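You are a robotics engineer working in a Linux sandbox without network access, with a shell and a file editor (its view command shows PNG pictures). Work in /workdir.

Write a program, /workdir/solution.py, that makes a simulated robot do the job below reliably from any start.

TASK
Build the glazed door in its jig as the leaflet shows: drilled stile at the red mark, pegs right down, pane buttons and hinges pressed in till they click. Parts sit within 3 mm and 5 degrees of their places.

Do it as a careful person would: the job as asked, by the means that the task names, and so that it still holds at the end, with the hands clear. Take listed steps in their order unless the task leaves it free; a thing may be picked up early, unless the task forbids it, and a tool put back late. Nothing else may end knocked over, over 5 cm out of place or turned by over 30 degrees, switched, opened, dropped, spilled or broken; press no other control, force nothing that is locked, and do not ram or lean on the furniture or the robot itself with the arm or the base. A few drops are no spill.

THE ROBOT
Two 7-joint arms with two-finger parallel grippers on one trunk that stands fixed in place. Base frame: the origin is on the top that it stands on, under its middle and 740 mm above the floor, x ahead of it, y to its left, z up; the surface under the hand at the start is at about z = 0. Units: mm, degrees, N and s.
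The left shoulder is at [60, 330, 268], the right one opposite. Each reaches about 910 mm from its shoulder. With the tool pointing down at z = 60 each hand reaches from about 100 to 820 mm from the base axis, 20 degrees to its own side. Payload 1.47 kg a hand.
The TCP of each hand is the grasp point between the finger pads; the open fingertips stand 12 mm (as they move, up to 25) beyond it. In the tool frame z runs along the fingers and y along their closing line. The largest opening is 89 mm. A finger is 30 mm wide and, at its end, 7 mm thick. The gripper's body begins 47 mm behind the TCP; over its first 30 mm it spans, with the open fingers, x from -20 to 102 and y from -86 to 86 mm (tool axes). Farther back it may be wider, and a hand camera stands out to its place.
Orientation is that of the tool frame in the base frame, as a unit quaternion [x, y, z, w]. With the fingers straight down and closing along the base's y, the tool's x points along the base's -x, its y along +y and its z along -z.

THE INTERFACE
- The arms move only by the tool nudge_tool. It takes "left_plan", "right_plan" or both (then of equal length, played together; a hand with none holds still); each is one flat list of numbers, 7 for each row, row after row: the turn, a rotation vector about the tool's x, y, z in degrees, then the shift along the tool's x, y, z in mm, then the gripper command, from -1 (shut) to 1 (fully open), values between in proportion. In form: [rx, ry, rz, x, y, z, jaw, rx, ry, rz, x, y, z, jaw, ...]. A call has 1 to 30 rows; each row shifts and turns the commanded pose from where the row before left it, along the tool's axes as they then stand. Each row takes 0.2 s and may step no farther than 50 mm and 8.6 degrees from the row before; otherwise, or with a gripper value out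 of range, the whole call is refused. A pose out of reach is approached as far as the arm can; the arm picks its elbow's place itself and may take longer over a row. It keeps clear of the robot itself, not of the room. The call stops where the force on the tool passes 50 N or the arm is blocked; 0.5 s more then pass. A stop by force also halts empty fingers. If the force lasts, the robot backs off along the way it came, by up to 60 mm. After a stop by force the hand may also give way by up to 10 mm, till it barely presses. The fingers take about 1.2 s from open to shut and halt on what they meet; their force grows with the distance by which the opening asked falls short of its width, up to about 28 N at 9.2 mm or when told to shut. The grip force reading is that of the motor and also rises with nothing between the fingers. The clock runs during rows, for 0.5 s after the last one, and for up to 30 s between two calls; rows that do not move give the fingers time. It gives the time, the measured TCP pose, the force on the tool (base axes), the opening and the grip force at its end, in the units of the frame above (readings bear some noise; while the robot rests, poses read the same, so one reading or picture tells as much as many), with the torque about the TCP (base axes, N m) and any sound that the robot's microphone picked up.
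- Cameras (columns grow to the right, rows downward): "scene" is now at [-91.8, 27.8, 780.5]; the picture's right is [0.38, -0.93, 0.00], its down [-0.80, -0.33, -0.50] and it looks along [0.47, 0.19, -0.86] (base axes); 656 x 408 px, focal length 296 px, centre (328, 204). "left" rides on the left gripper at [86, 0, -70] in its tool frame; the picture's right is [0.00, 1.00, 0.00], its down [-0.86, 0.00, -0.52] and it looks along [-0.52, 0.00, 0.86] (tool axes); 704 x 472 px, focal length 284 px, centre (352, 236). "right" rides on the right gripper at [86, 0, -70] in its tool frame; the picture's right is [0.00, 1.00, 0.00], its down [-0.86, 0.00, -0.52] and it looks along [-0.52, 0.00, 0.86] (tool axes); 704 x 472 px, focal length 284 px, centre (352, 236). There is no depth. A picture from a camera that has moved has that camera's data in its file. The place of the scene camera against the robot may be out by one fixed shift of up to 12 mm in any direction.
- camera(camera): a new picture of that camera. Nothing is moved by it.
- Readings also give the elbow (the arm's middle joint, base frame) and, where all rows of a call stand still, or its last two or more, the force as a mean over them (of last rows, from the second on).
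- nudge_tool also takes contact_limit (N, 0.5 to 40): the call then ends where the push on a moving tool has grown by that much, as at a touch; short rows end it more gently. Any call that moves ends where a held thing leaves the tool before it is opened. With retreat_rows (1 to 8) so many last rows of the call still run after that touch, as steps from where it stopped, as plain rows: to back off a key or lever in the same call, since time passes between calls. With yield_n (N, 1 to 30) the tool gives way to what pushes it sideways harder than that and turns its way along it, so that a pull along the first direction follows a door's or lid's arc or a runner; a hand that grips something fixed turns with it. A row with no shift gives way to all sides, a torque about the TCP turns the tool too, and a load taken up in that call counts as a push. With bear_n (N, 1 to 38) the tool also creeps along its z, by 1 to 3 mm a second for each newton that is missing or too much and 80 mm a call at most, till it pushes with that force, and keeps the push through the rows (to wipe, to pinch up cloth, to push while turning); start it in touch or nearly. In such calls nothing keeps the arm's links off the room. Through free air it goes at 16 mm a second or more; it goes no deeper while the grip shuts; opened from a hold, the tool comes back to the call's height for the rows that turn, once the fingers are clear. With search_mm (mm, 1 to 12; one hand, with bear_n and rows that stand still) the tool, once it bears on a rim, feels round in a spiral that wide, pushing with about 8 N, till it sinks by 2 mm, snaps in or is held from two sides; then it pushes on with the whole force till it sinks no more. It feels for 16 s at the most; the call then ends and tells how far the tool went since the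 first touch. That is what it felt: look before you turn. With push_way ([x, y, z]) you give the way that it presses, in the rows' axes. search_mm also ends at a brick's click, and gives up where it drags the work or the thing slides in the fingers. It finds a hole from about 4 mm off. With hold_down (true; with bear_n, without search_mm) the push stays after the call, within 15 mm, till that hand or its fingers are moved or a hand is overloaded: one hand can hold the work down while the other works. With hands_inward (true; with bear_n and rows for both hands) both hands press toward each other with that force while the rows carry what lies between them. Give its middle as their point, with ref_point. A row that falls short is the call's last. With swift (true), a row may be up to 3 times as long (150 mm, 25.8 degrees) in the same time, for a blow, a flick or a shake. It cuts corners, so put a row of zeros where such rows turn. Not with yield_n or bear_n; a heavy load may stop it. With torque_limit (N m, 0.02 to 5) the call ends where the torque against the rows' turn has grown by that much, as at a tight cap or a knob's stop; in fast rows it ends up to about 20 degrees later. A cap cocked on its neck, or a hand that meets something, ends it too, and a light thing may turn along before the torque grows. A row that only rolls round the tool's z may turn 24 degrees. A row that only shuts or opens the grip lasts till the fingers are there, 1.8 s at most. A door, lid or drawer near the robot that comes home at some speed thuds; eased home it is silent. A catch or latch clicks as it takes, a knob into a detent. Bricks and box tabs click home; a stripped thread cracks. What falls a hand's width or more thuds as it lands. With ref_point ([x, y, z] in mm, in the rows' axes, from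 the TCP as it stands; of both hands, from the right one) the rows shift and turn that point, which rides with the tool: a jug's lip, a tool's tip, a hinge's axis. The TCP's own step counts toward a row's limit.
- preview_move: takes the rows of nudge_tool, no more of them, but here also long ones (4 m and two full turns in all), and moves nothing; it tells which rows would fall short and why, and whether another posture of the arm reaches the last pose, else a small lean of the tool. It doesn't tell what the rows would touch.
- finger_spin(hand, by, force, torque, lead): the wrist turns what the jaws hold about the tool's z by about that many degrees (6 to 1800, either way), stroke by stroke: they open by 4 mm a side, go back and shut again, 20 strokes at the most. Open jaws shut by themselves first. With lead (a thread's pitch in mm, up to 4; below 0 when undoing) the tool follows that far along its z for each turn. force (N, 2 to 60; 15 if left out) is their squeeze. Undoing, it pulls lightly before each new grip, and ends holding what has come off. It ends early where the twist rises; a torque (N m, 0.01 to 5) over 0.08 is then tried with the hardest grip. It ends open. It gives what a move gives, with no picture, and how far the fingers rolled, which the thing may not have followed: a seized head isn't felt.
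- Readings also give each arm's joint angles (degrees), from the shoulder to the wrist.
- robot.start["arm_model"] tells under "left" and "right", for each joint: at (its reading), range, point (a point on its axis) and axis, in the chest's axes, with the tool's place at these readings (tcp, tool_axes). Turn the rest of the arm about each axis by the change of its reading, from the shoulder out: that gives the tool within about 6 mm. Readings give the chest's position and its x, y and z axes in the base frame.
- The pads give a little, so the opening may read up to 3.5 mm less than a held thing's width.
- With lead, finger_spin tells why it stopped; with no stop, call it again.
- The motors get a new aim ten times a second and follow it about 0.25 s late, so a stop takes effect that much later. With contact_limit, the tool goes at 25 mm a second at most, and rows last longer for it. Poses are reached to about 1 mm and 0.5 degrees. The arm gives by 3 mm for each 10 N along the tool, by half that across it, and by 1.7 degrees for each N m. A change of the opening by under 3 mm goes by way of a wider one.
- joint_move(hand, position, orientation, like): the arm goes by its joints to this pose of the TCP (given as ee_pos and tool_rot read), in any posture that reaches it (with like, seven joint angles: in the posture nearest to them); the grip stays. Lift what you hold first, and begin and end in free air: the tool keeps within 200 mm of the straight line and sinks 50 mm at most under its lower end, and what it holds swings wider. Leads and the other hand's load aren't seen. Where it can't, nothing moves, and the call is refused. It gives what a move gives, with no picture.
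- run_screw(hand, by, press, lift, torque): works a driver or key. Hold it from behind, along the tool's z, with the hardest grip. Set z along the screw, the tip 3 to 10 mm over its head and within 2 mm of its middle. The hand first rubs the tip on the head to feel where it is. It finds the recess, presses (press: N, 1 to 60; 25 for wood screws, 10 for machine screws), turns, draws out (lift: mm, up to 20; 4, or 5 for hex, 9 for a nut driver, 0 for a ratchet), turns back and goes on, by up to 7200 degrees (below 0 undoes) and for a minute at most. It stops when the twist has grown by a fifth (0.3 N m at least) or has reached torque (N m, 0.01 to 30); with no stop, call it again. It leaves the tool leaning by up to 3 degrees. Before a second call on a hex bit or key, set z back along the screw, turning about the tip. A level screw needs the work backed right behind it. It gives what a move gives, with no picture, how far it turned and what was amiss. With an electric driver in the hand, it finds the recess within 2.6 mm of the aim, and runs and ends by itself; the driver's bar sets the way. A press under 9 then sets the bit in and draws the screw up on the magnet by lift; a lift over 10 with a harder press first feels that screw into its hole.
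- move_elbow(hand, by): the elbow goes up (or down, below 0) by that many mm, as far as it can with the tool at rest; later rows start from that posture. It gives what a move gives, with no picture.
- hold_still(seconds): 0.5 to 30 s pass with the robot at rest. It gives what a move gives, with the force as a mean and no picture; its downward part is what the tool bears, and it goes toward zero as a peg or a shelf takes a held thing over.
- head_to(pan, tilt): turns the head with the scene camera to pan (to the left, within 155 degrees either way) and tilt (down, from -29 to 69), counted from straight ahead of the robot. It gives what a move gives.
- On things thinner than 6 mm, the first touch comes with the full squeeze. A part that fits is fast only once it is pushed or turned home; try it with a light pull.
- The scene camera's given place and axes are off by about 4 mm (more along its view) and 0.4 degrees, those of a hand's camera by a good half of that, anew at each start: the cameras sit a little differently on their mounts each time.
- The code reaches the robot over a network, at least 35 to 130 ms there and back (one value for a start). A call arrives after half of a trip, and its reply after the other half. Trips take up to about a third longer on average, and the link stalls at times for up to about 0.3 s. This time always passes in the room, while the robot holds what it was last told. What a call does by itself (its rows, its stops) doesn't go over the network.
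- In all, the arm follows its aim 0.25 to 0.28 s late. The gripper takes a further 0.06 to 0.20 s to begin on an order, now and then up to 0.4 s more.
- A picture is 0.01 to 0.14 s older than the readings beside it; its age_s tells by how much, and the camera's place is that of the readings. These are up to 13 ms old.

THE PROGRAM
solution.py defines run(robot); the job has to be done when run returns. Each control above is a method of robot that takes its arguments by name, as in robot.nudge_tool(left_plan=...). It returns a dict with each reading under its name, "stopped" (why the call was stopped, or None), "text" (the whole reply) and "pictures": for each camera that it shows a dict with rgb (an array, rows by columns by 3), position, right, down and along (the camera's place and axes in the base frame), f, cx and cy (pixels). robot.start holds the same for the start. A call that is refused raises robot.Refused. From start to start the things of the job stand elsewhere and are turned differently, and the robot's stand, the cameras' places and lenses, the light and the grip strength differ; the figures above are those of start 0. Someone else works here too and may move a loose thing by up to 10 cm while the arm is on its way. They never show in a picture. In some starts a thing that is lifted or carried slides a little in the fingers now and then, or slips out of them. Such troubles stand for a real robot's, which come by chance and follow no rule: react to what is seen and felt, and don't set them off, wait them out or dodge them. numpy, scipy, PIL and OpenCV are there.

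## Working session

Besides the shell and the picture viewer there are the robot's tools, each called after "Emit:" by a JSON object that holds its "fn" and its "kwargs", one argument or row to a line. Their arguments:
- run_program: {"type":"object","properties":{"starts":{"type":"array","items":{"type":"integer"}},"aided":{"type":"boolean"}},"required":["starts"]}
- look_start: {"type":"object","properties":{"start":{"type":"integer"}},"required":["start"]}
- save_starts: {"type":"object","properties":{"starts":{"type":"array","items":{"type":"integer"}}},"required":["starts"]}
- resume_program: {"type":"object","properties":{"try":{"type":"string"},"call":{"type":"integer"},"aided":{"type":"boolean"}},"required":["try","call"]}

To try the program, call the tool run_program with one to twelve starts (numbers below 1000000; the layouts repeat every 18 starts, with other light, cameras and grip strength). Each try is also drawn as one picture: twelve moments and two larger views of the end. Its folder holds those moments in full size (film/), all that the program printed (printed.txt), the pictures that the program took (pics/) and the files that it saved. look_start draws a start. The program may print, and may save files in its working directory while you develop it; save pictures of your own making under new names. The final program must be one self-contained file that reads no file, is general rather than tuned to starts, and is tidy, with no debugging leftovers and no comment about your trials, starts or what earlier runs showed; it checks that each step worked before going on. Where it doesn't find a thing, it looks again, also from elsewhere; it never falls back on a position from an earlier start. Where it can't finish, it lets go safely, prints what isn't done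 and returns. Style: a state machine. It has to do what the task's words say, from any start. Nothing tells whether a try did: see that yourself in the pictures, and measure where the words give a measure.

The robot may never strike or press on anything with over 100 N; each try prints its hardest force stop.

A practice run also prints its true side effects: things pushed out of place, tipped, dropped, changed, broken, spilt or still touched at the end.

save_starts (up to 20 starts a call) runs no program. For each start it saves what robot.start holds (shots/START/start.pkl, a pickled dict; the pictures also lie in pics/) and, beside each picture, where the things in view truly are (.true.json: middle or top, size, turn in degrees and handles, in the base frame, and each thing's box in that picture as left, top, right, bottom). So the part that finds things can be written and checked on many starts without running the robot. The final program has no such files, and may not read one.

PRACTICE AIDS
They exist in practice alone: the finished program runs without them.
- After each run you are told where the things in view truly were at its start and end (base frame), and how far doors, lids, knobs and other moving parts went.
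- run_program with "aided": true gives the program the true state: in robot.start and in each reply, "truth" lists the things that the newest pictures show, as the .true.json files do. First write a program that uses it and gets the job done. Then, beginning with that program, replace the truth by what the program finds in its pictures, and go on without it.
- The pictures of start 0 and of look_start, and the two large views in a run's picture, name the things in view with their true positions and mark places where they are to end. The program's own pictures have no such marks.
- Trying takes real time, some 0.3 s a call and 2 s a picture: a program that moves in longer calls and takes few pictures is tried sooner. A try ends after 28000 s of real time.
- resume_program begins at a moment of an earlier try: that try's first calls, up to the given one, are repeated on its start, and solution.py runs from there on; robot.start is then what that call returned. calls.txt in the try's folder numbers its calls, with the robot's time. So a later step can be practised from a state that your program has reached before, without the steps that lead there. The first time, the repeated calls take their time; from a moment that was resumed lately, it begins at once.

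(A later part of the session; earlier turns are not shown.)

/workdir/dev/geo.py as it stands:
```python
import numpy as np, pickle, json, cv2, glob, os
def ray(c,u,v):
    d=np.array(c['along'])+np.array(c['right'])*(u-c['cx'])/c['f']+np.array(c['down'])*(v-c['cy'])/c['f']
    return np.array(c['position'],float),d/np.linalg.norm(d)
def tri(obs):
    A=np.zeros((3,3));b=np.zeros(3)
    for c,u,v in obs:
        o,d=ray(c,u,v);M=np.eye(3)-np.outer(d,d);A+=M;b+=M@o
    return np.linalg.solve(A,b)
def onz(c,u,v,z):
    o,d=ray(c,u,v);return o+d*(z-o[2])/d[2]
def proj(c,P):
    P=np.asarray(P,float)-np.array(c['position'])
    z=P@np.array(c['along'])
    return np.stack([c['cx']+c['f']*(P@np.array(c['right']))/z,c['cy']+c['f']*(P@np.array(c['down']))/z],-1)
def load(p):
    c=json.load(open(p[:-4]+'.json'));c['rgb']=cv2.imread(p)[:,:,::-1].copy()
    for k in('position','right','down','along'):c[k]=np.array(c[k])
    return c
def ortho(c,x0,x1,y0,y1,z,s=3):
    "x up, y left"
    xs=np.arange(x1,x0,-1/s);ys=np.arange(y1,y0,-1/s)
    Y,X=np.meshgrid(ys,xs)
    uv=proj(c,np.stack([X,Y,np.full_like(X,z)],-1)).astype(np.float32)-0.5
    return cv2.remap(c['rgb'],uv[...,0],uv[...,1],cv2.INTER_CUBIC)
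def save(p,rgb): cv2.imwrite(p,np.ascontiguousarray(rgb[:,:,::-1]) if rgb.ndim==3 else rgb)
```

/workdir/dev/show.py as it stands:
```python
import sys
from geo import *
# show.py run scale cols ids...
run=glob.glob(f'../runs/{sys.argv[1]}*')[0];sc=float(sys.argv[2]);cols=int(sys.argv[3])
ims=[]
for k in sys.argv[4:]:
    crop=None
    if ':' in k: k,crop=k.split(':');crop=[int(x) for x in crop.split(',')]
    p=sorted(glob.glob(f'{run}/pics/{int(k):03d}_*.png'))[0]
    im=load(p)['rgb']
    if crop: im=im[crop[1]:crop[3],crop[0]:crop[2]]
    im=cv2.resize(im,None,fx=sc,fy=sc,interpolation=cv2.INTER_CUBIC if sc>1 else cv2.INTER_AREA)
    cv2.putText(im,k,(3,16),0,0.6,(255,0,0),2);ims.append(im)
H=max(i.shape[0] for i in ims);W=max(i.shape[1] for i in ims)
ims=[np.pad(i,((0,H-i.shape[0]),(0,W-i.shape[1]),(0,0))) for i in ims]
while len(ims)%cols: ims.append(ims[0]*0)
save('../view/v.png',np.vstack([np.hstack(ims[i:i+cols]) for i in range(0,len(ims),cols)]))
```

View /workdir/view/v.png

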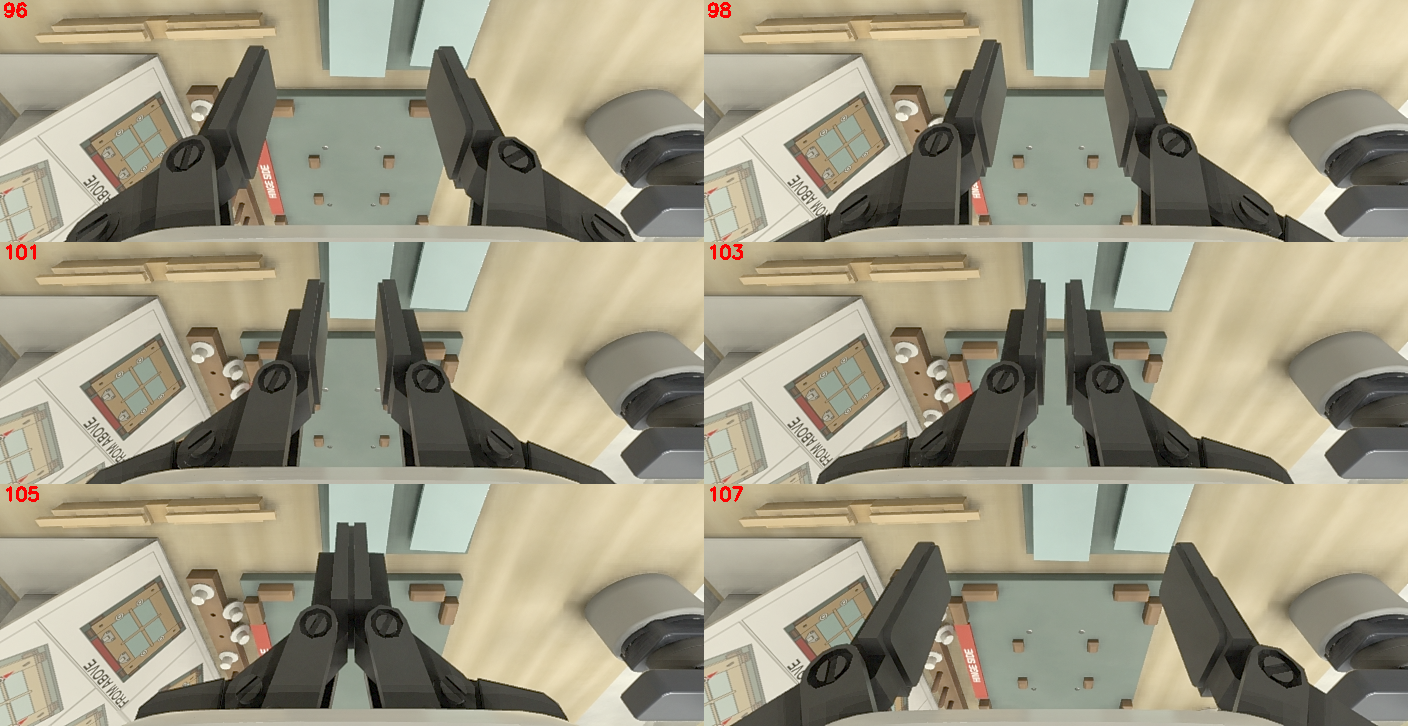

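```bash
cd /workdir; mkdir -p src; cat > src/a_geometry.py <<'E'
"""Builds the glazed sample door in its jig, step by step as the leaflet shows.

Every thing is known by a small solid model. The hand cameras find it by laying the
model's edges over the pictures. Poses are 4 x 4 matrices; units are mm, degrees and N.
"""
import itertools

import cv2
import numpy as np
from scipy import fft
from scipy.spatial.transform import Rotation

# --------------------------------------------------------------------------- geometry

UP = np.array([0.0, 0.0, 1.0])


def about(axis, angle):
    """Rotation matrices about the x (0), y (1) or z (2) axis."""
    angle = np.radians(angle)
    i, j = (axis + 1) % 3, (axis + 2) % 3
    matrix = np.zeros(np.shape(angle) + (3, 3))
    matrix[..., axis, axis] = 1
    matrix[..., i, i] = matrix[..., j, j] = np.cos(angle)
    matrix[..., j, i] = np.sin(angle)
    matrix[..., i, j] = -np.sin(angle)
    return matrix


def rx(angle):
    return about(0, angle)


def ry(angle):
    return about(1, angle)


def rz(angle):
    return about(2, angle)


def pose(place=(0, 0, 0), turn=None):
    matrix = np.eye(4)
    matrix[:3, 3] = place
    if turn is not None:
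        matrix[:3, :3] = turn
    return matrix


def inverse(matrix):
    return pose(-matrix[:3, :3].T @ matrix[:3, 3], matrix[:3, :3].T)


def apply(matrix, points):
    return np.asarray(points, float) @ matrix[:3, :3].T + matrix[:3, 3]


def turn_of(vector):
    return Rotation.from_rotvec(vector, degrees=True).as_matrix()


def vector_of(turn):
    return Rotation.from_matrix(turn[:3, :3]).as_rotvec(degrees=True)


def moved(matrix, change):
    """The pose shifted by change[:3] and turned on the spot by change[3:], in outer axes."""
    return pose(matrix[:3, 3] + change[:3], turn_of(change[3:]) @ matrix[:3, :3])


def raised(matrix, height):
    return pose(UP * height) @ matrix


def length(vectors):
    return np.linalg.norm(vectors, axis=-1)


def unit(vectors):
    return vectors / np.maximum(length(vectors), 1e-9)[..., None]


def atan(y, x):
    return np.degrees(np.arctan2(y, x))


def acos(value):
    return np.degrees(np.arccos(np.clip(value, -1, 1)))


def wrap(angle):
    return (angle + 180) % 360 - 180


def yaw_of(matrix):
    return atan(matrix[1, 0], matrix[0, 0])


def gap(first, second):
    """Distance and angle between two poses."""
    return length(first[:3, 3] - second[:3, 3]), length(vector_of(inverse(first) @ second))


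class Prism:
    """A convex outline (anticlockwise) drawn out from one height to another."""

    def __init__(self, outline, low, high, radius=None):
        self.outline, self.low, self.high = np.array(outline, float), low, high
        self.radius = radius
        sides = unit(np.roll(self.outline, -1, 0) - self.outline)
        outward = np.c_[sides[:, 1], -sides[:, 0], np.zeros(len(sides))]
        self.normals = np.vstack([outward, UP, -UP])
        self.limits = np.r_[(outward[:, :2] * self.outline).sum(1), high, -low]

    def distance(self, points):
        """About how far the points are outside; below zero inside."""
        return (points @ self.normals.T - self.limits).max(-1)

    def hides(self, points, eye, margin):
        room = self.limits + margin - points @ self.normals.T
        rate = (eye - points) @ self.normals.T
        rate[np.abs(rate) < 1e-9] = 1e-9
        cut = room / rate
        return np.where(rate < 0, cut, 0).max(1) < np.where(rate > 0, cut, 1).min(1)

    def edges(self):
        lines = loop(self.outline, self.low) + loop(self.outline, self.high)
        if self.radius is None:
            lines += [((*corner, self.low), (*corner, self.high)) for corner in self.outline]
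        return lines


def rectangle(x0, x1, y0, y1):
    (x0, x1), (y0, y1) = sorted((x0, x1)), sorted((y0, y1))
    return [(x0, y0), (x1, y0), (x1, y1), (x0, y1)]


def circle(radius, x=0, y=0, count=20):
    """An outline whose sides touch the circle."""
    angles = np.arange(count) * 2 * np.pi / count
    return np.c_[np.cos(angles), np.sin(angles)] * radius / np.cos(np.pi / count) + (x, y)


def loop(outline, height):
    return [((*a, height), (*b, height)) for a, b in zip(outline, np.roll(outline, -1, 0))]


def box(x0, x1, y0, y1, low, high):
    return Prism(rectangle(x0, x1, y0, y1), low, high)


def rod(radius, low, high, x=0, y=0):
    return Prism(circle(radius, x, y), low, high, radius)


def dotted(lines, spacing):
    """Points along the lines, and the way that the line runs at each."""
    points, ways = [np.zeros((0, 3))], [np.zeros((0, 3))]
    for start, end in np.array(lines, float).reshape(-1, 2, 3):
        count = max(1, round(length(end - start) / spacing))
        points.append(start + np.outer((np.arange(count) + 0.5) / count, end - start))
        ways.append(np.tile(unit(end - start), (count, 1)))
    return np.vstack(points), np.vstack(ways)


class Shape:
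    """A thing made of prisms, with lines (rims of holes, print) on its faces."""

    def __init__(self, solids, marks=(), spacing=2.5):
        self.solids, self.spacing = solids, spacing
        points, ways = dotted([line for solid in solids for line in solid.edges()], spacing)
        first = unit(np.cross(ways, (0.31, 0.53, 0.79)))
        second = np.cross(ways, first)
        filled = sum(self.distance(points + 0.4 * (np.cos(a) * first + np.sin(a) * second)) < 0
                     for a in np.arange(16) * np.pi / 8)
        sharp = filled <= 7
        mark_points, mark_ways = dotted(marks, spacing)
        self.points = np.vstack([points[sharp], mark_points])
        self.ways = np.vstack([ways[sharp], mark_ways])
        self.reach = length(self.points).max()

    def distance(self, points):
        return np.min([solid.distance(points) for solid in self.solids], 0)

    def hides(self, points, eye, margin=-0.3):
        return np.any([solid.hides(points, eye, margin) for solid in self.solids], 0)

    def edges_from(self, eye):
        """The edge points that an eye sees, with the outlines of the round solids."""
        lines = []
        for solid in self.solids:
            middle = solid.outline.mean(0)
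            away = eye[:2] - middle
            if solid.radius and length(away) > 1.5 * solid.radius:
                for side in (1, -1):
                    angle = atan(away[1], away[0]) + side * acos(solid.radius / length(away))
                    spot = middle + solid.radius * rz(angle)[:2, 0]
                    lines.append(((*spot, solid.low), (*spot, solid.high)))
        points, ways = dotted(lines, self.spacing)
        points, ways = np.vstack([self.points, points]), np.vstack([self.ways, ways])
        seen = ~self.hides(points, eye)
        return points[seen], ways[seen]

E
cat > dev/fit0.py <<'E'
import sys; sys.path.insert(0,'/workdir/src')
from a_geometry import *
import geo,glob
from scipy.optimize import least_squares
np.set_printoptions(suppress=True,precision=2,linewidth=200)
class V:
    def __init__(s,path):
        c=geo.load(path);s.name=path[-14:-4];s.rgb=c['rgb'];s.h='left' if 'left' in path else 'right'
        s.T0=pose(c['position'],Rotation.from_matrix(np.stack([c['right'],c['down'],c['along']],1)).as_matrix());s.f=c['f'];s.c=np.array([c['cx'],c['cy']])-0.5
        im=cv2.GaussianBlur(s.rgb.astype('f4'),(0,0),0.7)
        s.gx=cv2.Sobel(im,-1,1,0)/8;s.gy=cv2.Sobel(im,-1,0,1)/8
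    def proj(s,T,P,k=(0,0)):
        q=apply(inverse(T),P);x=q[:,:2]/q[:,2:];return s.c+s.f*x*(1+k[0]/100+k[1]/100*(x**2).sum(1,keepdims=True))
    def match(s,uv,t,sig):
        n=np.c_[-t[:,1],t[:,0]];o=np.arange(-2.5*sig-1,2.5*sig+1.1,0.5)
        m=(uv[:,None]+o[None,:,None]*n[:,None]).astype('f4')
        gx=cv2.remap(s.gx,m,None,cv2.INTER_CUBIC);gy=cv2.remap(s.gy,m,None,cv2.INTER_CUBIC)
        a=length(gx*n[:,None,None,0]+gy*n[:,None,None,1]);b=length(gx*t[:,None,None,0]+gy*t[:,None,None,1])
        pk=(a[:,1:-1]>a[:,:-2])&(a[:,1:-1]>=a[:,2:])&(a>2*b)[:,1:-1]
        st=a*a/(a*a+36)
        sc=pk*(st*np.exp(-o*o/2/sig**2))[:,1:-1];i=sc.argmax(1)+1;r=np.arange(len(uv))
        d=o[i]+0.25*(a[r,i-1]-a[r,i+1])/np.minimum(a[r,i-1]-2*a[r,i]+a[r,i+1],-1e-6)
        w=st[r,i]*(sc.max(1)>0);d[w==0]=0
        return uv+d[:,None]*n,n,w
def views(run,ids): return [V(glob.glob(f'/workdir/runs/{run}*/pics/{i:03d}_*.png')[0]) for i in ids]
def fitlines(vs,model,x0,cam,sigs=(4,2,1.5,1,1),prior=None,draw=None,vmax=270,kk=lambda x:(0,0),N=14,zoom=2):
    """model(x)->(T,lines,solids); cam(x,i,v)->T"""
    x=np.array(x0,float);fr=(np.arange(N)+.5)/N
    l0=np.array(model(x)[1],float);cnt=np.clip(np.round(length(l0[:,1]-l0[:,0])/2.5),1,40).astype(int)
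    li=np.repeat(np.arange(len(l0)),cnt);fr=np.concatenate([(np.arange(c)+.5)/c for c in cnt])
    def pts(x):
        T,l,so=model(x);l=np.array(l,float)[li];P=l[:,0]+fr[:,None]*(l[:,1]-l[:,0]);return T,P,unit(l[:,1]-l[:,0]),so
    for sig in sigs:
        T,P,D,so=pts(x);M=[]
        a=unit(np.cross(D,(.31,.53,.79)));b=np.cross(D,a)
        fill=sum(np.min([s_.distance(P+.4*(np.cos(t)*a+np.sin(t)*b)) for s_ in so],0)<0 for t in np.arange(16)*np.pi/8)
        ns=sum(len(s_.edges()) for s_ in so);sharp=(fill<=7)|(li>=ns)
        for i,v in enumerate(vs):
            C=cam(x,i,v);eye=apply(inverse(T),C[:3,3]);uv=v.proj(C,apply(T,P),kk(x));t=unit(v.proj(C,apply(T,P+.1*D),kk(x))-uv)
            ok=sharp&~np.any([s_.hides(P,eye,-.3) for s_ in so],0)&(uv[:,0]>8)&(uv[:,0]<696)&(uv[:,1]>8)&((uv[:,1]<vmax)|((abs(uv[:,0]-352)<95)&(uv[:,1]<440)))&(apply(inverse(C)@T,P)[:,2]>30)
            ok&=apply(T,P)[:,2]>1
            M.append((ok,*v.match(uv[ok],t[ok],sig)) if ok.any() else None)
        def res(x,split=False):
            T,P,_,_=pts(x);W=apply(T,P)
            r=[((v.proj(cam(x,i,v),W[m[0]],kk(x))-m[1])*m[2]).sum(1)*m[3] for i,(v,m) in enumerate(zip(vs,M)) if m]
            if split:return r
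            return np.concatenate(r+[(x-x0)*(0.05 if prior is None else prior)])
        x=least_squares(res,x,loss='cauchy',f_scale=0.3*sig,diff_step=None,max_nfev=12).x
    print('med',[round(float(np.median(abs(r[r!=0]))),2) for r in res(x,True)])
    if draw:
        T,P,_,_=pts(x);ims=[]
        for i in draw:
            v=vs[i];uv=v.proj(cam(x,i,v),apply(T,P[M[i][0]]),kk(x));im=cv2.resize(v.rgb,None,fx=zoom,fy=zoom,interpolation=cv2.INTER_CUBIC)
            q=((uv+.5)*zoom).astype(int)
            for p,w in zip(q,M[i][3]): cv2.circle(im,tuple(map(int,p)),1 if zoom>2 else 0,(0,255,255) if w>.3 else (255,0,0),-1)
            lo=np.maximum(q.min(0)-20,0);hi=q.max(0)+20;ims.append(im[lo[1]:hi[1],lo[0]:hi[0]])
        H=max(i.shape[0] for i in ims);geo.save('/workdir/view/v.png',np.hstack([np.pad(i,((0,H-i.shape[0]),(0,0),(0,0))) for i in ims]))
    return x
def lines_of(so,marks=()): return [l for s in so for l in s.edges()]+list(marks)
E
cat > dev/fitjig.py <<'E'
from fit0 import *
import pickle
vs=views('004',[4,6,9,11,14,16,19,21,24,63,66,68,71,73,76,78])
names='x y yaw px py ph a0 a1 ay0 ay1 b0 b1 bx0 bx1 bh i0 i1 iy0 iy1 ih dx dy dr dh r0 r1 ry rh'.split()
x0=[330,110,0,122,162,8,100.5,116,105,140,140.5,157,65,100,18,40,53.5,36,56,15,70,32,3.5,8.5,102,121,96,8.5]+[0]*14
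def model(x):
    g=dict(zip(names,x));globals().update({'_'+k:v for k,v in g.items()})
    so=[box(-_px,_px,-_py,_py,0,_ph)];mk=loop(rectangle(_r0,_r1,-_ry,_ry),_rh)
    for a in(1,-1):
        for b in(1,-1):
            so+=[box(a*_a0,a*_a1,b*_ay0,b*_ay1,4,_bh),box(a*_bx0,a*_bx1,b*_b0,b*_b1,4,_bh),box(a*_i0,a*_i1,b*_iy0,b*_iy1,4,_ih)]
            mk+=loop(circle(_dr,a*_dx,b*_dy),_dh)
    return pose((_x,_y,0),rz(_yaw)),lines_of(so,mk),so
n=len(names)
def cam(x,i,v):
    k=n+(6 if v.h=='right' else 0);return v.T0@pose(x[k:k+3],turn_of(x[k+3:k+6]))
x=fitlines(vs,model,x0,cam,sigs=(5,3,2,1.5,1),draw=[0,7],kk=lambda x:x[n+12:n+14])
print({k:round(float(v),2) for k,v in zip(names,x)});print(x[n:])
pickle.dump(x,open('jig.pkl','wb'))
for i,v in enumerate(vs):
    y=fitlines([v],lambda y:model(x),np.zeros(6),lambda y,j,v:moved(cam(x,i,v),y),sigs=(1,1),kk=lambda y:x[n+12:n+14]);print(v.name,y)
E
cd dev; time python3 fitjig.py | grep -v '^med \[[0-9.]*\]'
```

```text
med [0.4, 0.43, 0.39, 0.36, 0.4, 0.91, 0.33, 0.33, 0.18, 0.21, 0.41, 0.28, 0.33, 0.33, 0.28, 0.38]
{'x': 329.63, 'y': 110.0, 'yaw': -0.0, 'px': 120.96, 'py': 160.78, 'ph': 10.95, 'a0': 101.19, 'a1': 116.65, 'ay0': 100.51, 'ay1': 136.53, 'b0': 141.11, 'b1': 156.64, 'bx0': 62.37, 'bx1': 98.6, 'bh': 22.53, 'i0': 40.31, 'i1': 53.84, 'iy0': 36.03, 'iy1': 56.3, 'ih': 17.19, 'dx': 61.95, 'dy': 36.07, 'dr': 5.73, 'dh': 11.47, 'r0': 102.53, 'r1': 121.55, 'ry': 91.37, 'rh': 12.58}
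[ 1.08  1.71 -1.51  0.27 -0.12  0.06 -0.24 -0.44 -2.61  0.17  0.15 -0.1  -0.35 -0.11]
s/004_left [ 0.48 -0.58 -0.25  0.05  0.02 -0.03]
s/006_left [ 1.35 -0.46 -0.13  0.09  0.15  0.01]
s/009_left [ 1.25  0.35  0.23 -0.03  0.15 -0.05]
s/011_left [ 1.77 -1.11  0.25  0.17  0.26 -0.02]
s/014_left [ 1.35  0.6  -0.17 -0.14  0.16  0.07]
s/016_left [ 0.34 -0.99 -0.37  0.08 -0.14  0.05]
s/019_left [-0.07  0.73 -0.33 -0.15 -0.12 -0.05]
s/021_left [-1.28 -0.55  0.38  0.26 -0.51  0.09]
s/024_left [-0.36 -0.31 -0.49  0.18 -0.2  -0.05]
/063_right [ 0.46  0.11  0.06 -0.01  0.12 -0.01]
/066_right [ 0.09  0.67  0.48 -0.07  0.1   0.03]
/068_right [ 0.24 -0.25  0.2   0.08  0.11 -0.06]
/071_right [ 0.12 -0.56  0.16  0.14  0.11 -0.07]
/073_right [-0.24  0.01  0.15 -0.01  0.08  0.07]
/076_right [-0.1  -0.07 -0.11 -0.12 -0.01 -0.01]
/078_right [-0.11  0.45 -0.22 -0.02 -0.01 -0.05]
real	0m10.645s
user	0m15.324s
sys	0m0.337s
```

View /workdir/view/v.png

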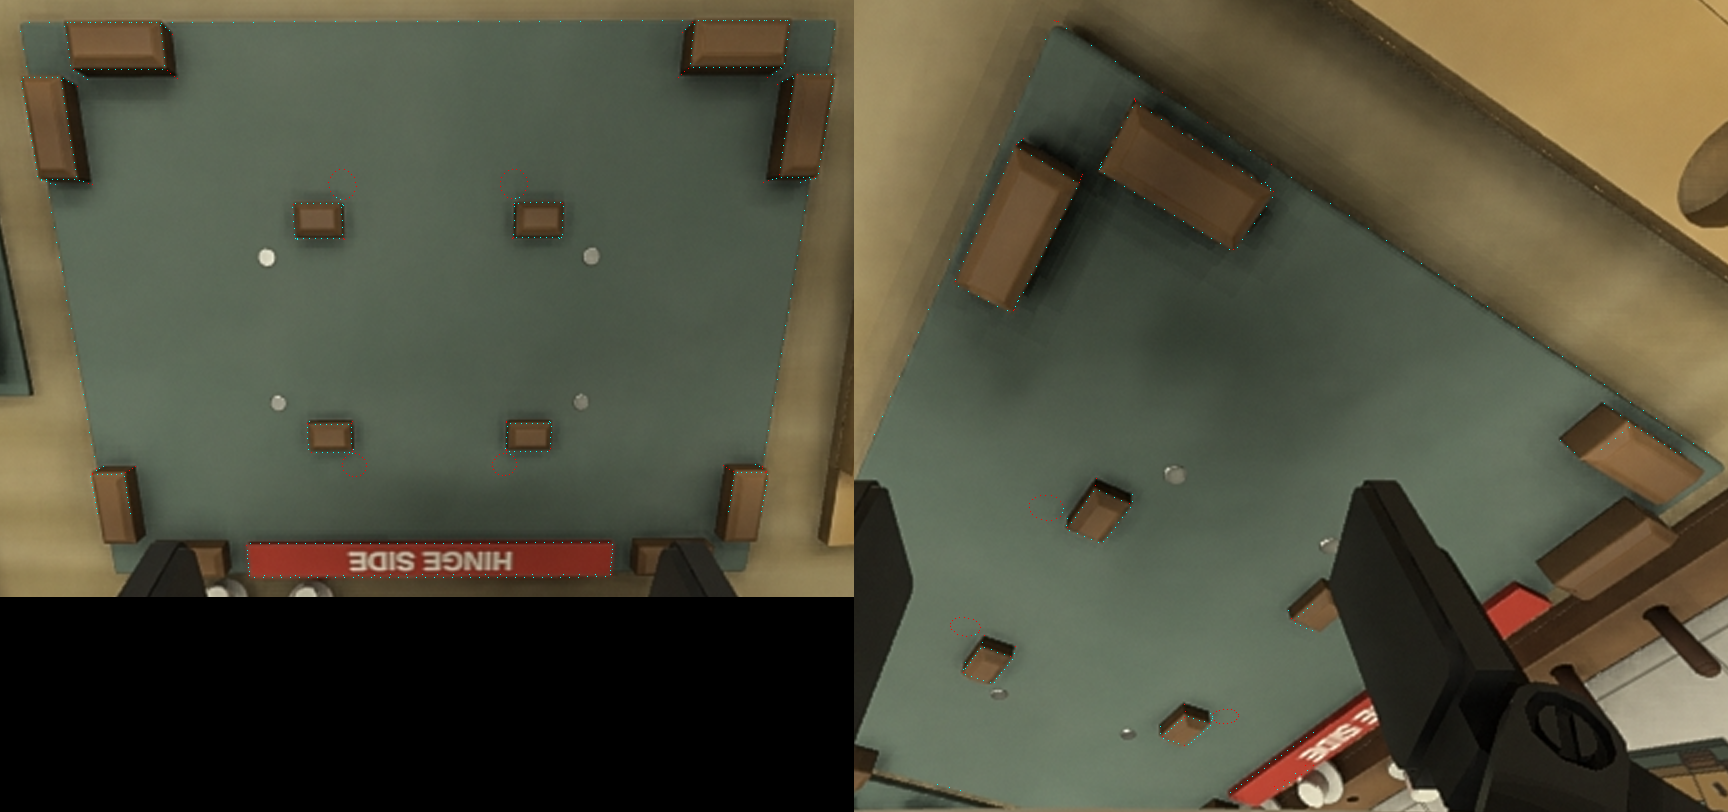

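```bash
cd /workdir/dev; python3 - <<'E'
s=open('fitjig.py').read()
s=s.replace("x0=[330,110,0,122,162,8,100.5,116,105,140,140.5,157,65,100,18,40,53.5,36,56,15,70,32,3.5,8.5,102,121,96,8.5]+[0]*14","x0=[330,110,0,121,161,11,101,117,100.5,136.5,141,157,62.5,98.5,22.5,40,53.5,36,56,17,32,70,3.3,12,102.5,121.5,91,12.5]+[0]*20")
s=s.replace("return v.T0@pose(x[k:k+3],turn_of(x[k+3:k+6]))","j=n+(17 if v.h=='right' else 14);return pose(x[j:j+3])@v.T0@pose(x[k:k+3],turn_of(x[k+3:k+6]))")
s=s.replace("x=fitlines(vs,model,x0,cam,sigs=(5,3,2,1.5,1),draw=[0,7],","pr=np.full(len(x0),.05);pr[:2]=100;pr[-1]=pr[-4]=3;pr[n+12:n+14]=float(sys.argv[1])\nx=fitlines(vs,model,x0,cam,prior=pr,sigs=(4,3,2,1.5,1,1,1),")
s=s.replace("for i,v in enumerate(vs):","for i,v in enumerate(vs if len(sys.argv)>2 else []):")
s=s.replace("print(v.name,y)","C=cam(x,i,v);print(v.name,y,apply(moved(C,y)@inverse(C),[330,110,10])-[330,110,10])")
open('fitjig.py','w').write(s)
E
python3 fitjig.py 0.05;  python3 fitjig.py 100 1| grep -v '^med \[[0-9.]*\]'
```

```text
med [0.15, 0.22, 0.23, 0.15, 0.15, 0.27, 0.23, 0.44, 0.2, 0.19, 0.2, 0.14, 0.16, 0.29, 0.43, 0.23]
{'x': 330.0, 'y': 110.0, 'yaw': 0.07, 'px': 119.91, 'py': 160.09, 'ph': 10.81, 'a0': 100.52, 'a1': 115.93, 'ay0': 99.97, 'ay1': 135.89, 'b0': 140.43, 'b1': 155.96, 'bx0': 62.01, 'bx1': 97.93, 'bh': 22.38, 'i0': 40.18, 'i1': 53.5, 'iy0': 35.94, 'iy1': 56.04, 'ih': 17.35, 'dx': 32.0, 'dy': 69.89, 'dr': 3.35, 'dh': 12.37, 'r0': 101.55, 'r1': 119.44, 'ry': 89.87, 'rh': 15.97}
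[ 0.86  0.53 -1.44  0.07 -0.07 -0.02 -0.2  -0.94 -2.07  0.09  0.16 -0.18  0.   -0.13  1.1  -0.19 -0.09  0.22  0.16  0.08]
med [0.15, 0.22, 0.23, 0.15, 0.16, 0.28, 0.23, 0.45, 0.2, 0.19, 0.2, 0.14, 0.16, 0.29, 0.43, 0.23]
{'x': 330.02, 'y': -133.41, 'yaw': 0.07, 'px': 119.92, 'py': 160.09, 'ph': 10.81, 'a0': 100.52, 'a1': 115.93, 'ay0': 99.97, 'ay1': 135.88, 'b0': 140.43, 'b1': 155.96, 'bx0': 62.01, 'bx1': 97.94, 'bh': 22.38, 'i0': 40.18, 'i1': 53.5, 'iy0': 35.94, 'iy1': 56.04, 'ih': 17.36, 'dx': 32.0, 'dy': 69.9, 'dr': 3.35, 'dh': 12.37, 'r0': 101.55, 'r1': 119.45, 'ry': 89.87, 'rh': 15.98}
[   0.86    0.54   -1.46    0.07   -0.07   -0.02   -0.2    -0.93   -2.08    0.09    0.16   -0.18    0.     -0.12    1.11 -243.6    -0.09    0.24 -243.26    0.08]
s/004_left [ 0.22 -0.08 -0.15  0.    0.05 -0.04] [ 0.17 -0.08 -0.16]
s/006_left [ 0.54  0.48 -0.36 -0.04  0.1  -0.05] [ 0.31  0.31 -0.54]
s/009_left [ 0.74  0.23 -0.08  0.02  0.14 -0.02] [ 0.2   0.32 -0.  ]
s/011_left [ 0.02  0.19  0.15 -0.04  0.02  0.03] [-0.19  0.01 -0.01]
s/014_left [ 0.18 -0.21  0.09  0.02  0.04  0.  ] [ 0.05 -0.15  0.19]
s/016_left [ 0.19  0.05 -0.13 -0.04 -0.01 -0.01] [ 0.26 -0.07 -0.32]
s/019_left [-0.01  0.25 -0.06 -0.02  0.01 -0.03] [ 0.06  0.17 -0.14]
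s/021_left [-1.11 -1.89  0.97  0.48 -0.46  0.07] [-0.05 -0.57  2.49]
s/024_left [-0.11  0.    0.1   0.02 -0.01 -0.04] [ 0.03 -0.03  0.19]
/063_right [ 0.33  0.18  0.24 -0.04  0.04 -0.  ] [ 0.17 -0.02  0.04]
/066_right [ 0.35  0.4   0.28 -0.06  0.07 -0.03] [ 0.19  0.12 -0.01]
/068_right [ 0.24  0.1  -0.04  0.01  0.05 -0.03] [ 0.12  0.13 -0.01]
/071_right [ 0.1   0.36  0.16 -0.06 -0.   -0.  ] [ 0.12  0.07 -0.12]
/073_right [-0.23 -0.25  0.26  0.03 -0.    0.03] [-0.3  -0.18  0.35]
/076_right [-0.03 -0.13 -0.3  -0.09 -0.01 -0.05] [ 0.27 -0.37 -0.79]
/078_right [ 0.09  0.1  -0.08  0.04  0.02 -0.01] [0.07 0.19 0.03]
```

```bash
cd /workdir/dev; cat > fitparts.py <<'E'
from fit0 import *
CAL={'left':([0.86,0.53,-1.44,0.07,-0.07,-0.02],[1.1,-0.19,-0.4]),'right':([-0.2,-0.94,-2.07,0.09,0.16,-0.18],[0.22,0.16,-0.2])}
def cam(x,i,v):
    c,b=CAL[v.h];return pose(b)@v.T0@pose(c[:3],turn_of(c[3:]))
class G:
    def __init__(s,d): s.__dict__.update(d)
def go(name,vs,f,init,sigs=(3,2,1.5,1,1),**k):
    names=list(init)
    def model(x):
        g=G(dict(zip(names,x)));so,mk=f(g);return pose((g.x,g.y,0),rz(g.yaw)),lines_of(so,mk),so
    x=fitlines(vs,model,list(init.values()),cam,sigs=sigs,**k)
    print(name,' '.join(f'{k}={v:.2f}' for k,v in zip(names,x)))
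def stile(g):
    so=[box(-g.L,g.L,-g.w,g.w,0,g.lap),box(-g.m,g.m,-g.w,g.w-g.nd,0,g.h),box(-g.lm,g.lm,0,g.lw,0,g.lh)]
    mk=[]
    for a in(1,-1):
        so+=[box(a*g.nw,a*g.m,0,g.w,0,g.h)]
        mk+=loop(circle(g.pr,a*g.px,g.py),g.lap)
        if hasattr(g,'cr'): mk+=loop(circle(g.cr,a*g.cx,g.cy),g.h)
    return so,mk
def rail(g):
    so=[box(-g.L,g.L,-g.w,g.w-g.nd,g.lap,g.h),box(-g.m,g.m,-g.w,g.w,0,g.lh),box(-g.lm,g.lm,0,g.lw,0,g.lh)]
    mk=[]
    for a in(1,-1):
        so+=[box(a*g.nw,a*g.L,0,g.w,g.lap,g.h)]
        mk+=loop(circle(g.pr,a*g.px,g.py),g.h)+loop(circle(g.cr,a*g.cx,g.cy),g.h)
    return so,mk
def lbar(g):
    so=[box(-g.m,g.m,-g.w,g.w,0,g.lap)]
    for a in(1,-1): so+=[box(a*g.nw,a*g.m,-g.w,g.w,0,g.lh),box(a*g.nr,a*g.L,-g.r,g.r,g.rb,g.h)]
    return so,[]
def sbar(g):
    so=[box(-g.m,g.m,-g.w,g.w,g.lap,g.lh),box(-g.L,g.L,-g.r,g.r,g.rb,g.h)]
    for a in(1,-1): so+=[box(a*g.nw,a*g.m,-g.w,g.w,0,g.lh)]
    return so,[]
if __name__=='__main__':
    S=dict(L=140,w=20,lap=9,m=100,nd=8,h=18,lm=100,lw=26,lh=11,nw=4.5,pr=4.2,px=120,py=0)
    vs=views('004',[49,52,54,24])+views('003',[19,21,23,26])
    go('dstile',vs,stile,dict(x=296.2,y=324,yaw=3,**S,cr=13,cx=62,cy=-4),draw=[1])
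    go('pstile',vs,stile,dict(x=363,y=407,yaw=180,**S))
    vs=views('004',[42,44,47])+views('003',[21,23])
    go('rail',vs,rail,dict(x=221.6,y=567,yaw=187,L=100,w=20,lap=9,m=60,nd=8,h=18,lm=54,lw=26,lh=11,nw=4.5,pr=4.2,px=80,py=0,cr=3,cx=32,cy=12))
    vs=views('004',[85,88,93])+views('003',[39,8])
    go('lbar',views('004',[85,88,93,96]),lbar,dict(x=505,y=-135,yaw=2,L=107.5,m=93.5,w=10,lap=5.5,lh=11,nw=10.5,nr=10.5,r=4,rb=11,h=18))
    go('sbar',vs+views('003',[15]),sbar,dict(x=593,y=-226,yaw=7,L=67.5,m=53.5,w=10,lap=5.5,lh=11,nw=10.5,r=4,rb=11,h=18))
E
python3 fitparts.py; python3 show.py 004 4 3 26:340,40,480,170 29:400,100,540,230 31:240,10,380,140 36:230,60,370,200 39:370,80,510,220 34:190,0,330,100; cp ../view/v.png ../view/v2.png; python3 show.py 003 4 2 26:420,10,580,180 28:440,160,600,290
```

```text
med [0.11, 0.15, 0.28, 0.15, 0.25, 0.46, 1.53, 0.58]
dstile x=296.00 y=324.19 yaw=2.71 L=139.83 w=19.96 lap=8.64 m=99.43 nd=8.06 h=17.91 lm=99.43 lw=25.86 lh=12.87 nw=4.30 pr=4.26 px=120.05 py=-0.01 cr=13.29 cx=61.91 cy=-4.05
med [0.14, 0.12, 0.35, 0.2, 0.05, 0.8, 1.29, 0.29]
pstile x=362.86 y=406.39 yaw=180.04 L=139.74 w=19.92 lap=8.77 m=99.49 nd=7.95 h=17.90 lm=99.64 lw=25.91 lh=12.86 nw=4.24 pr=4.25 px=119.79 py=-0.03
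med [0.79, 0.11, 0.17, 0.25, 0.29]
rail x=221.98 y=566.80 yaw=186.90 L=99.48 w=19.86 lap=9.50 m=59.60 nd=7.89 h=18.10 lm=53.49 lw=25.90 lh=13.15 nw=4.38 pr=4.26 px=79.71 py=0.02 cr=2.82 cx=31.90 cy=13.02
med [0.12, 0.36, 0.24, 0.52]
lbar x=504.97 y=-134.94 yaw=2.15 L=107.41 m=93.56 w=10.00 lap=8.12 lh=12.27 nw=10.19 nr=10.37 r=3.94 rb=12.79 h=17.30
med [0.13, 0.14, 0.3, 0.74, 0.89, 0.41]
sbar x=593.07 y=-226.19 yaw=7.09 L=67.45 m=53.84 w=10.02 lap=9.31 lh=12.01 nw=10.35 r=3.95 rb=12.73 h=17.01
```

View /workdir/view/v2.png

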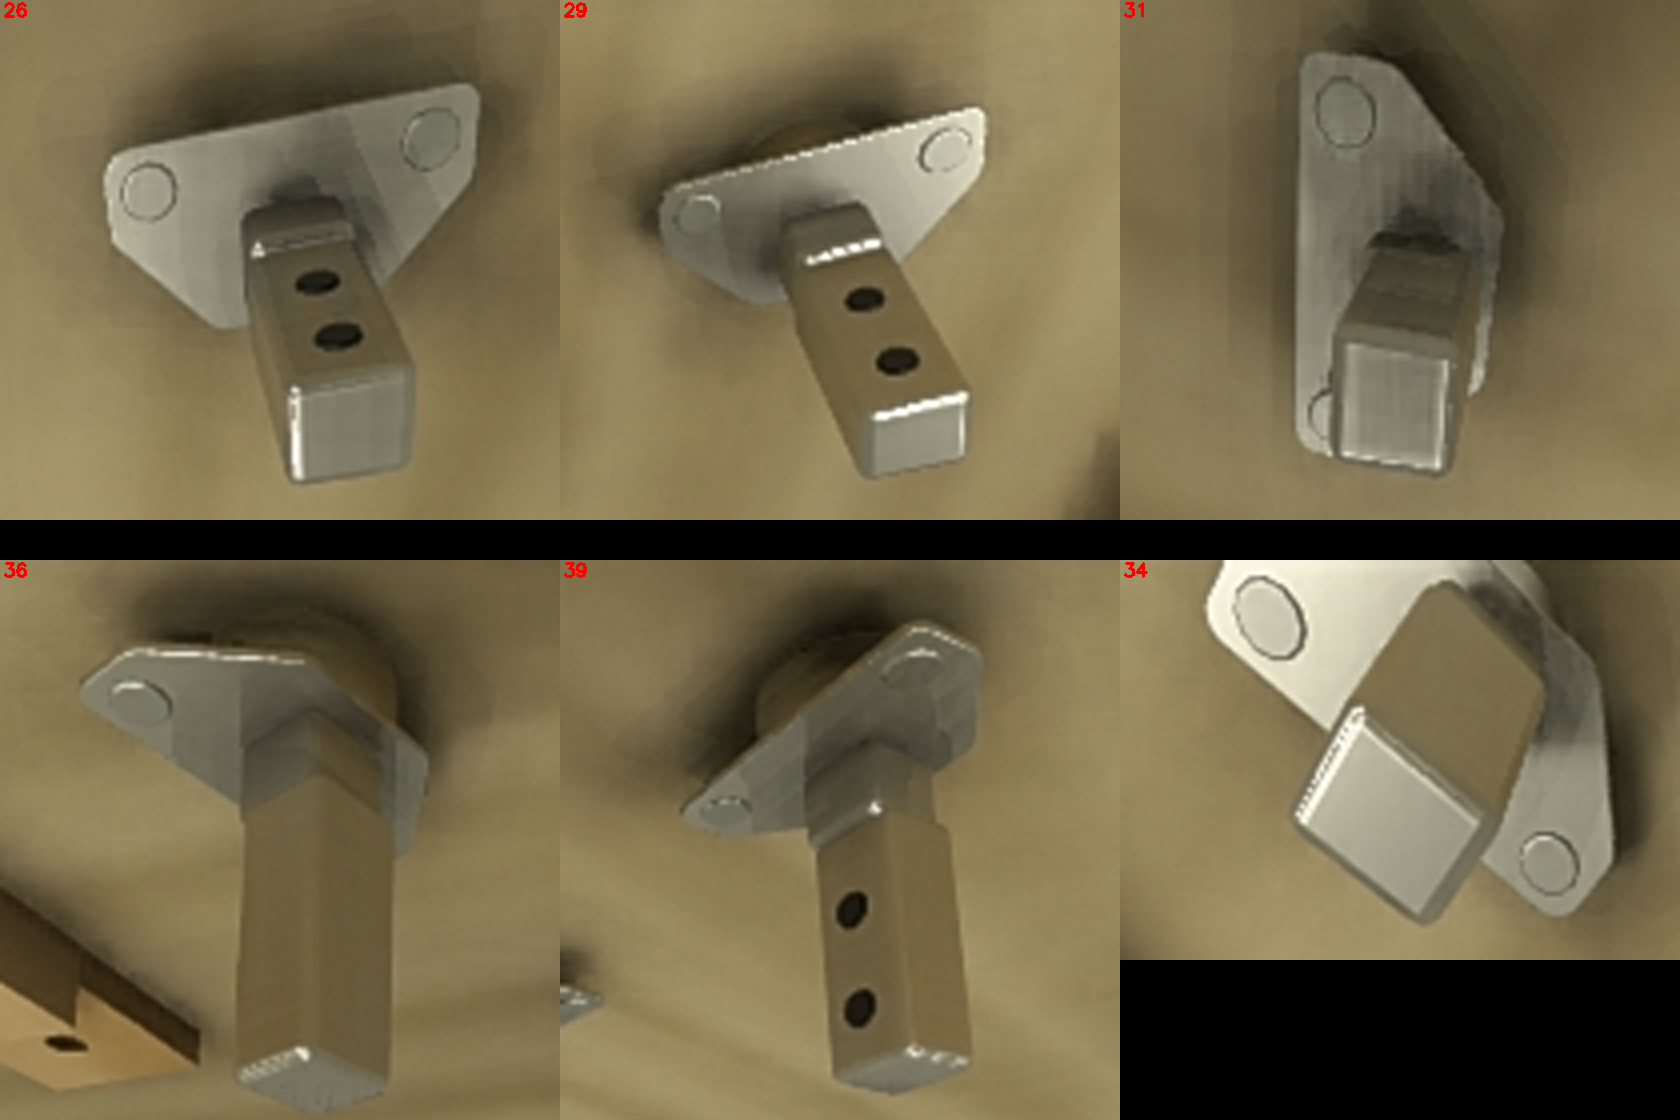

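View /workdir/view/v.png

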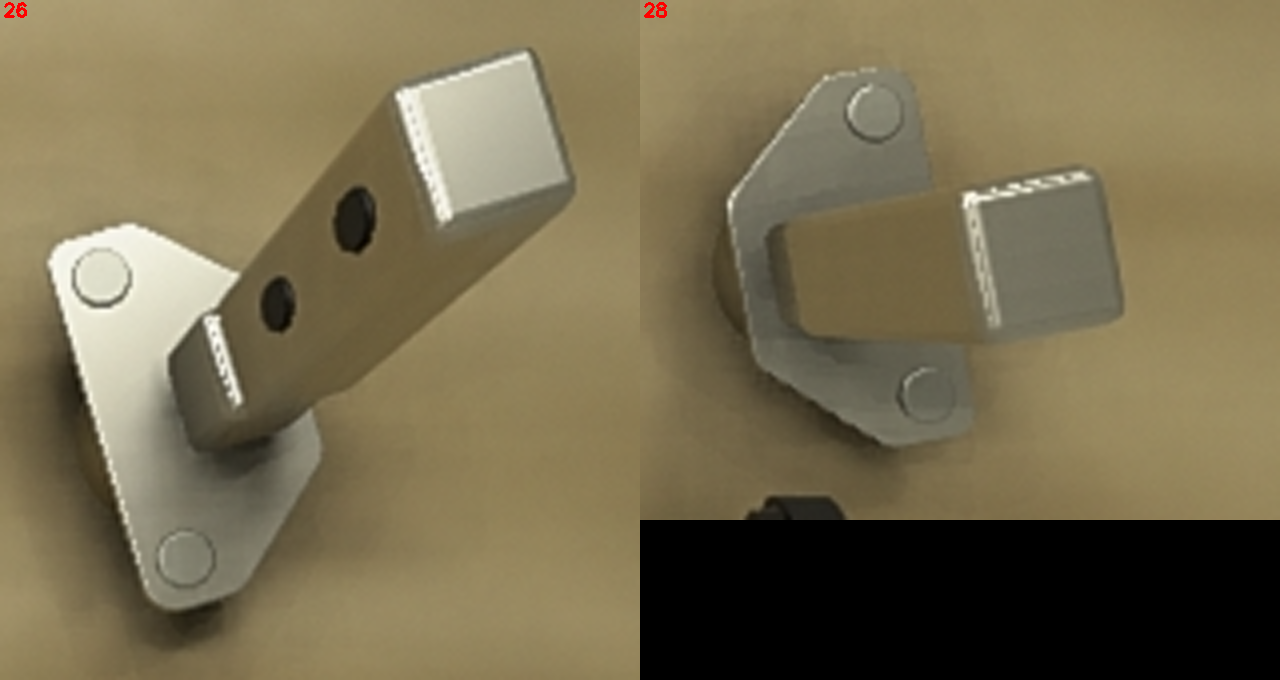

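```bash
cd /workdir/dev; cat > fit2.py <<'E'
from fitparts import *
def tri(obs):
    A=np.zeros((3,3));b=np.zeros(3)
    for v,u,w in obs:
        C=cam(0,0,v);d=unit(C[:3,:3]@np.r_[(np.array([u,w])-.5-v.c)/v.f,1]);M=np.eye(3)-np.outer(d,d);A+=M;b+=M@C[:3,3]
    return np.linalg.solve(A,b)
def onz(v,u,w,z):
    C=cam(0,0,v);d=C[:3,:3]@np.r_[(np.array([u,w])-.5-v.c)/v.f,1];return C[:3,3]+d*(z-C[2,3])/d[2]
v26,v29,v31,v34,v36,v39=vs=views('004',[26,29,31,34,36,39]);w26,w28=views('003',[26,28])
A=tri([(v29,400+(945-560)/4,100+150/4),(v39,370+(912-560)/4,80+(665-560)/4),(w26,420+102/4,10+277/4)])
B=tri([(v29,400+(698-560)/4,100+213/4),(v39,370+(725-560)/4,80+(810-560)/4),(w26,420+185/4,10+558/4)])
print(A,B,length(A-B),tri([(v29,400+(918-560)/4,100+438/4),(v39,370+(902-560)/4,80+(1072-560)/4),(w26,420+485/4,10+135/4)]))
print('holes',tri([(v29,400+(897-560)/4,100+360/4),(v39,370+(860-560)/4,80+(1008-560)/4),(w26,420+355/4,10+219/4)]),tri([(v29,400+(864-560)/4,100+299/4),(v39,370+(851-560)/4,80+(909-560)/4),(w26,420+278/4,10+304/4)]))
m=(A+B)/2;d=unit(B-A);yaw=atan(d[1],d[0])+90;c=m+rz(yaw)[:,0]*5
def ring(r,x,z): return [((x,a[0],z+a[1]),(x,b[0],z+b[1])) for a,b in loop(circle(r),0)]
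def hinge(g):
    so=[Prism([(g.x0,-g.w),(g.x1,-g.w),(g.x2,-g.w2),(g.x2,g.w2),(g.x1,g.w),(g.x0,g.w)],g.ph-1.5,g.ph),box(g.p0,g.p1,-g.pw,g.pw,10,g.h),rod(12.9,0,12)]
    mk=loop(circle(g.rr,g.rx,g.ry),g.ph+.6)+loop(circle(g.rr,g.rx,-g.ry),g.ph+.6)+ring(g.hr,g.hx,g.h1)+ring(g.hr,g.hx,g.h2)
    return so,mk
go('hinge',vs+[w26],hinge,dict(x=c[0],y=c[1],yaw=yaw,x0=-11,x1=0,x2=15,w=25,w2=11,ph=12.5,p0=-1,p1=13,pw=7,h=62,rr=3.5,rx=-5,ry=19,hr=2.6,hx=-1,h1=35,h2=49),draw=[1,4,5,6],zoom=4)
print('wall',tri([(v36,232,1190-944),(v34,978-704,800-472)]),'table edge',onz(v36,500,1164-944,0),onz(v36,700,1147-944,0),onz(v34,1026-704,786-472,0),onz(v26,548,292,0))
print('leaflet',onz(v26,383,291,2),onz(v34,916-704,720-472,2),tri([(v36,271,1366-944),(views('003',[10])[0],0,0)][:1]+[(V('../runs/004_start0/pics/000_right.png'),679,449)]))
def rack(g):
    so=[box(g.x0,g.x1,g.y0,g.y1,0,g.h)]
    return so,loop(circle(g.r,160,-63),g.h)+loop(circle(g.r,160,-105),g.h)
go('rack',views('004',[56,59,81,83,6,9,11,66,68,71]),rack,dict(x=330,y=110,yaw=0,x0=146,x1=174,y0=-165,y1=165,h=14,r=2.8))
E
python3 fit2.py; cp ../view/v.png ../view/v2.png;python3 show.py 004 3 2 81:250,40,450,260 83:250,60,500,260
```

```text
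[399.26 487.82  12.63] [435.56 498.7   12.71] 37.8945204153705 [413.51 505.55  60.61]
holes [415.79 498.81  52.2 ] [415.86 498.8   37.21]
med [0.41, 0.27, 0.42, 0.47, 0.55, 0.46, 0.37]
hinge x=415.59 y=500.02 yaw=107.25 x0=-12.88 x1=-1.27 x2=14.49 w=24.90 w2=10.79 ph=12.79 p0=-0.25 p1=12.74 pw=6.98 h=60.08 rr=3.97 rx=-7.23 ry=19.22 hr=4.94 hx=-1.72 h1=30.47 h2=45.38
wall [716.69 201.88   0.54] table edge [715.63 631.29   0.  ] [723.27 836.33   0.  ] [715.52 320.05   0.  ] [716.4  318.37   0.  ]
leaflet [526.21 322.14   2.  ] [524.51 318.3    2.  ] [671.14 318.19 264.03]
med [1.34, 0.13, 0.18, 0.2, 0.16, 0.09, 0.06, 0.23, 0.12, 0.25]
rack x=330.04 y=109.75 yaw=0.09 x0=145.96 x1=173.94 y0=-165.03 y1=164.85 h=13.50 r=3.05
```

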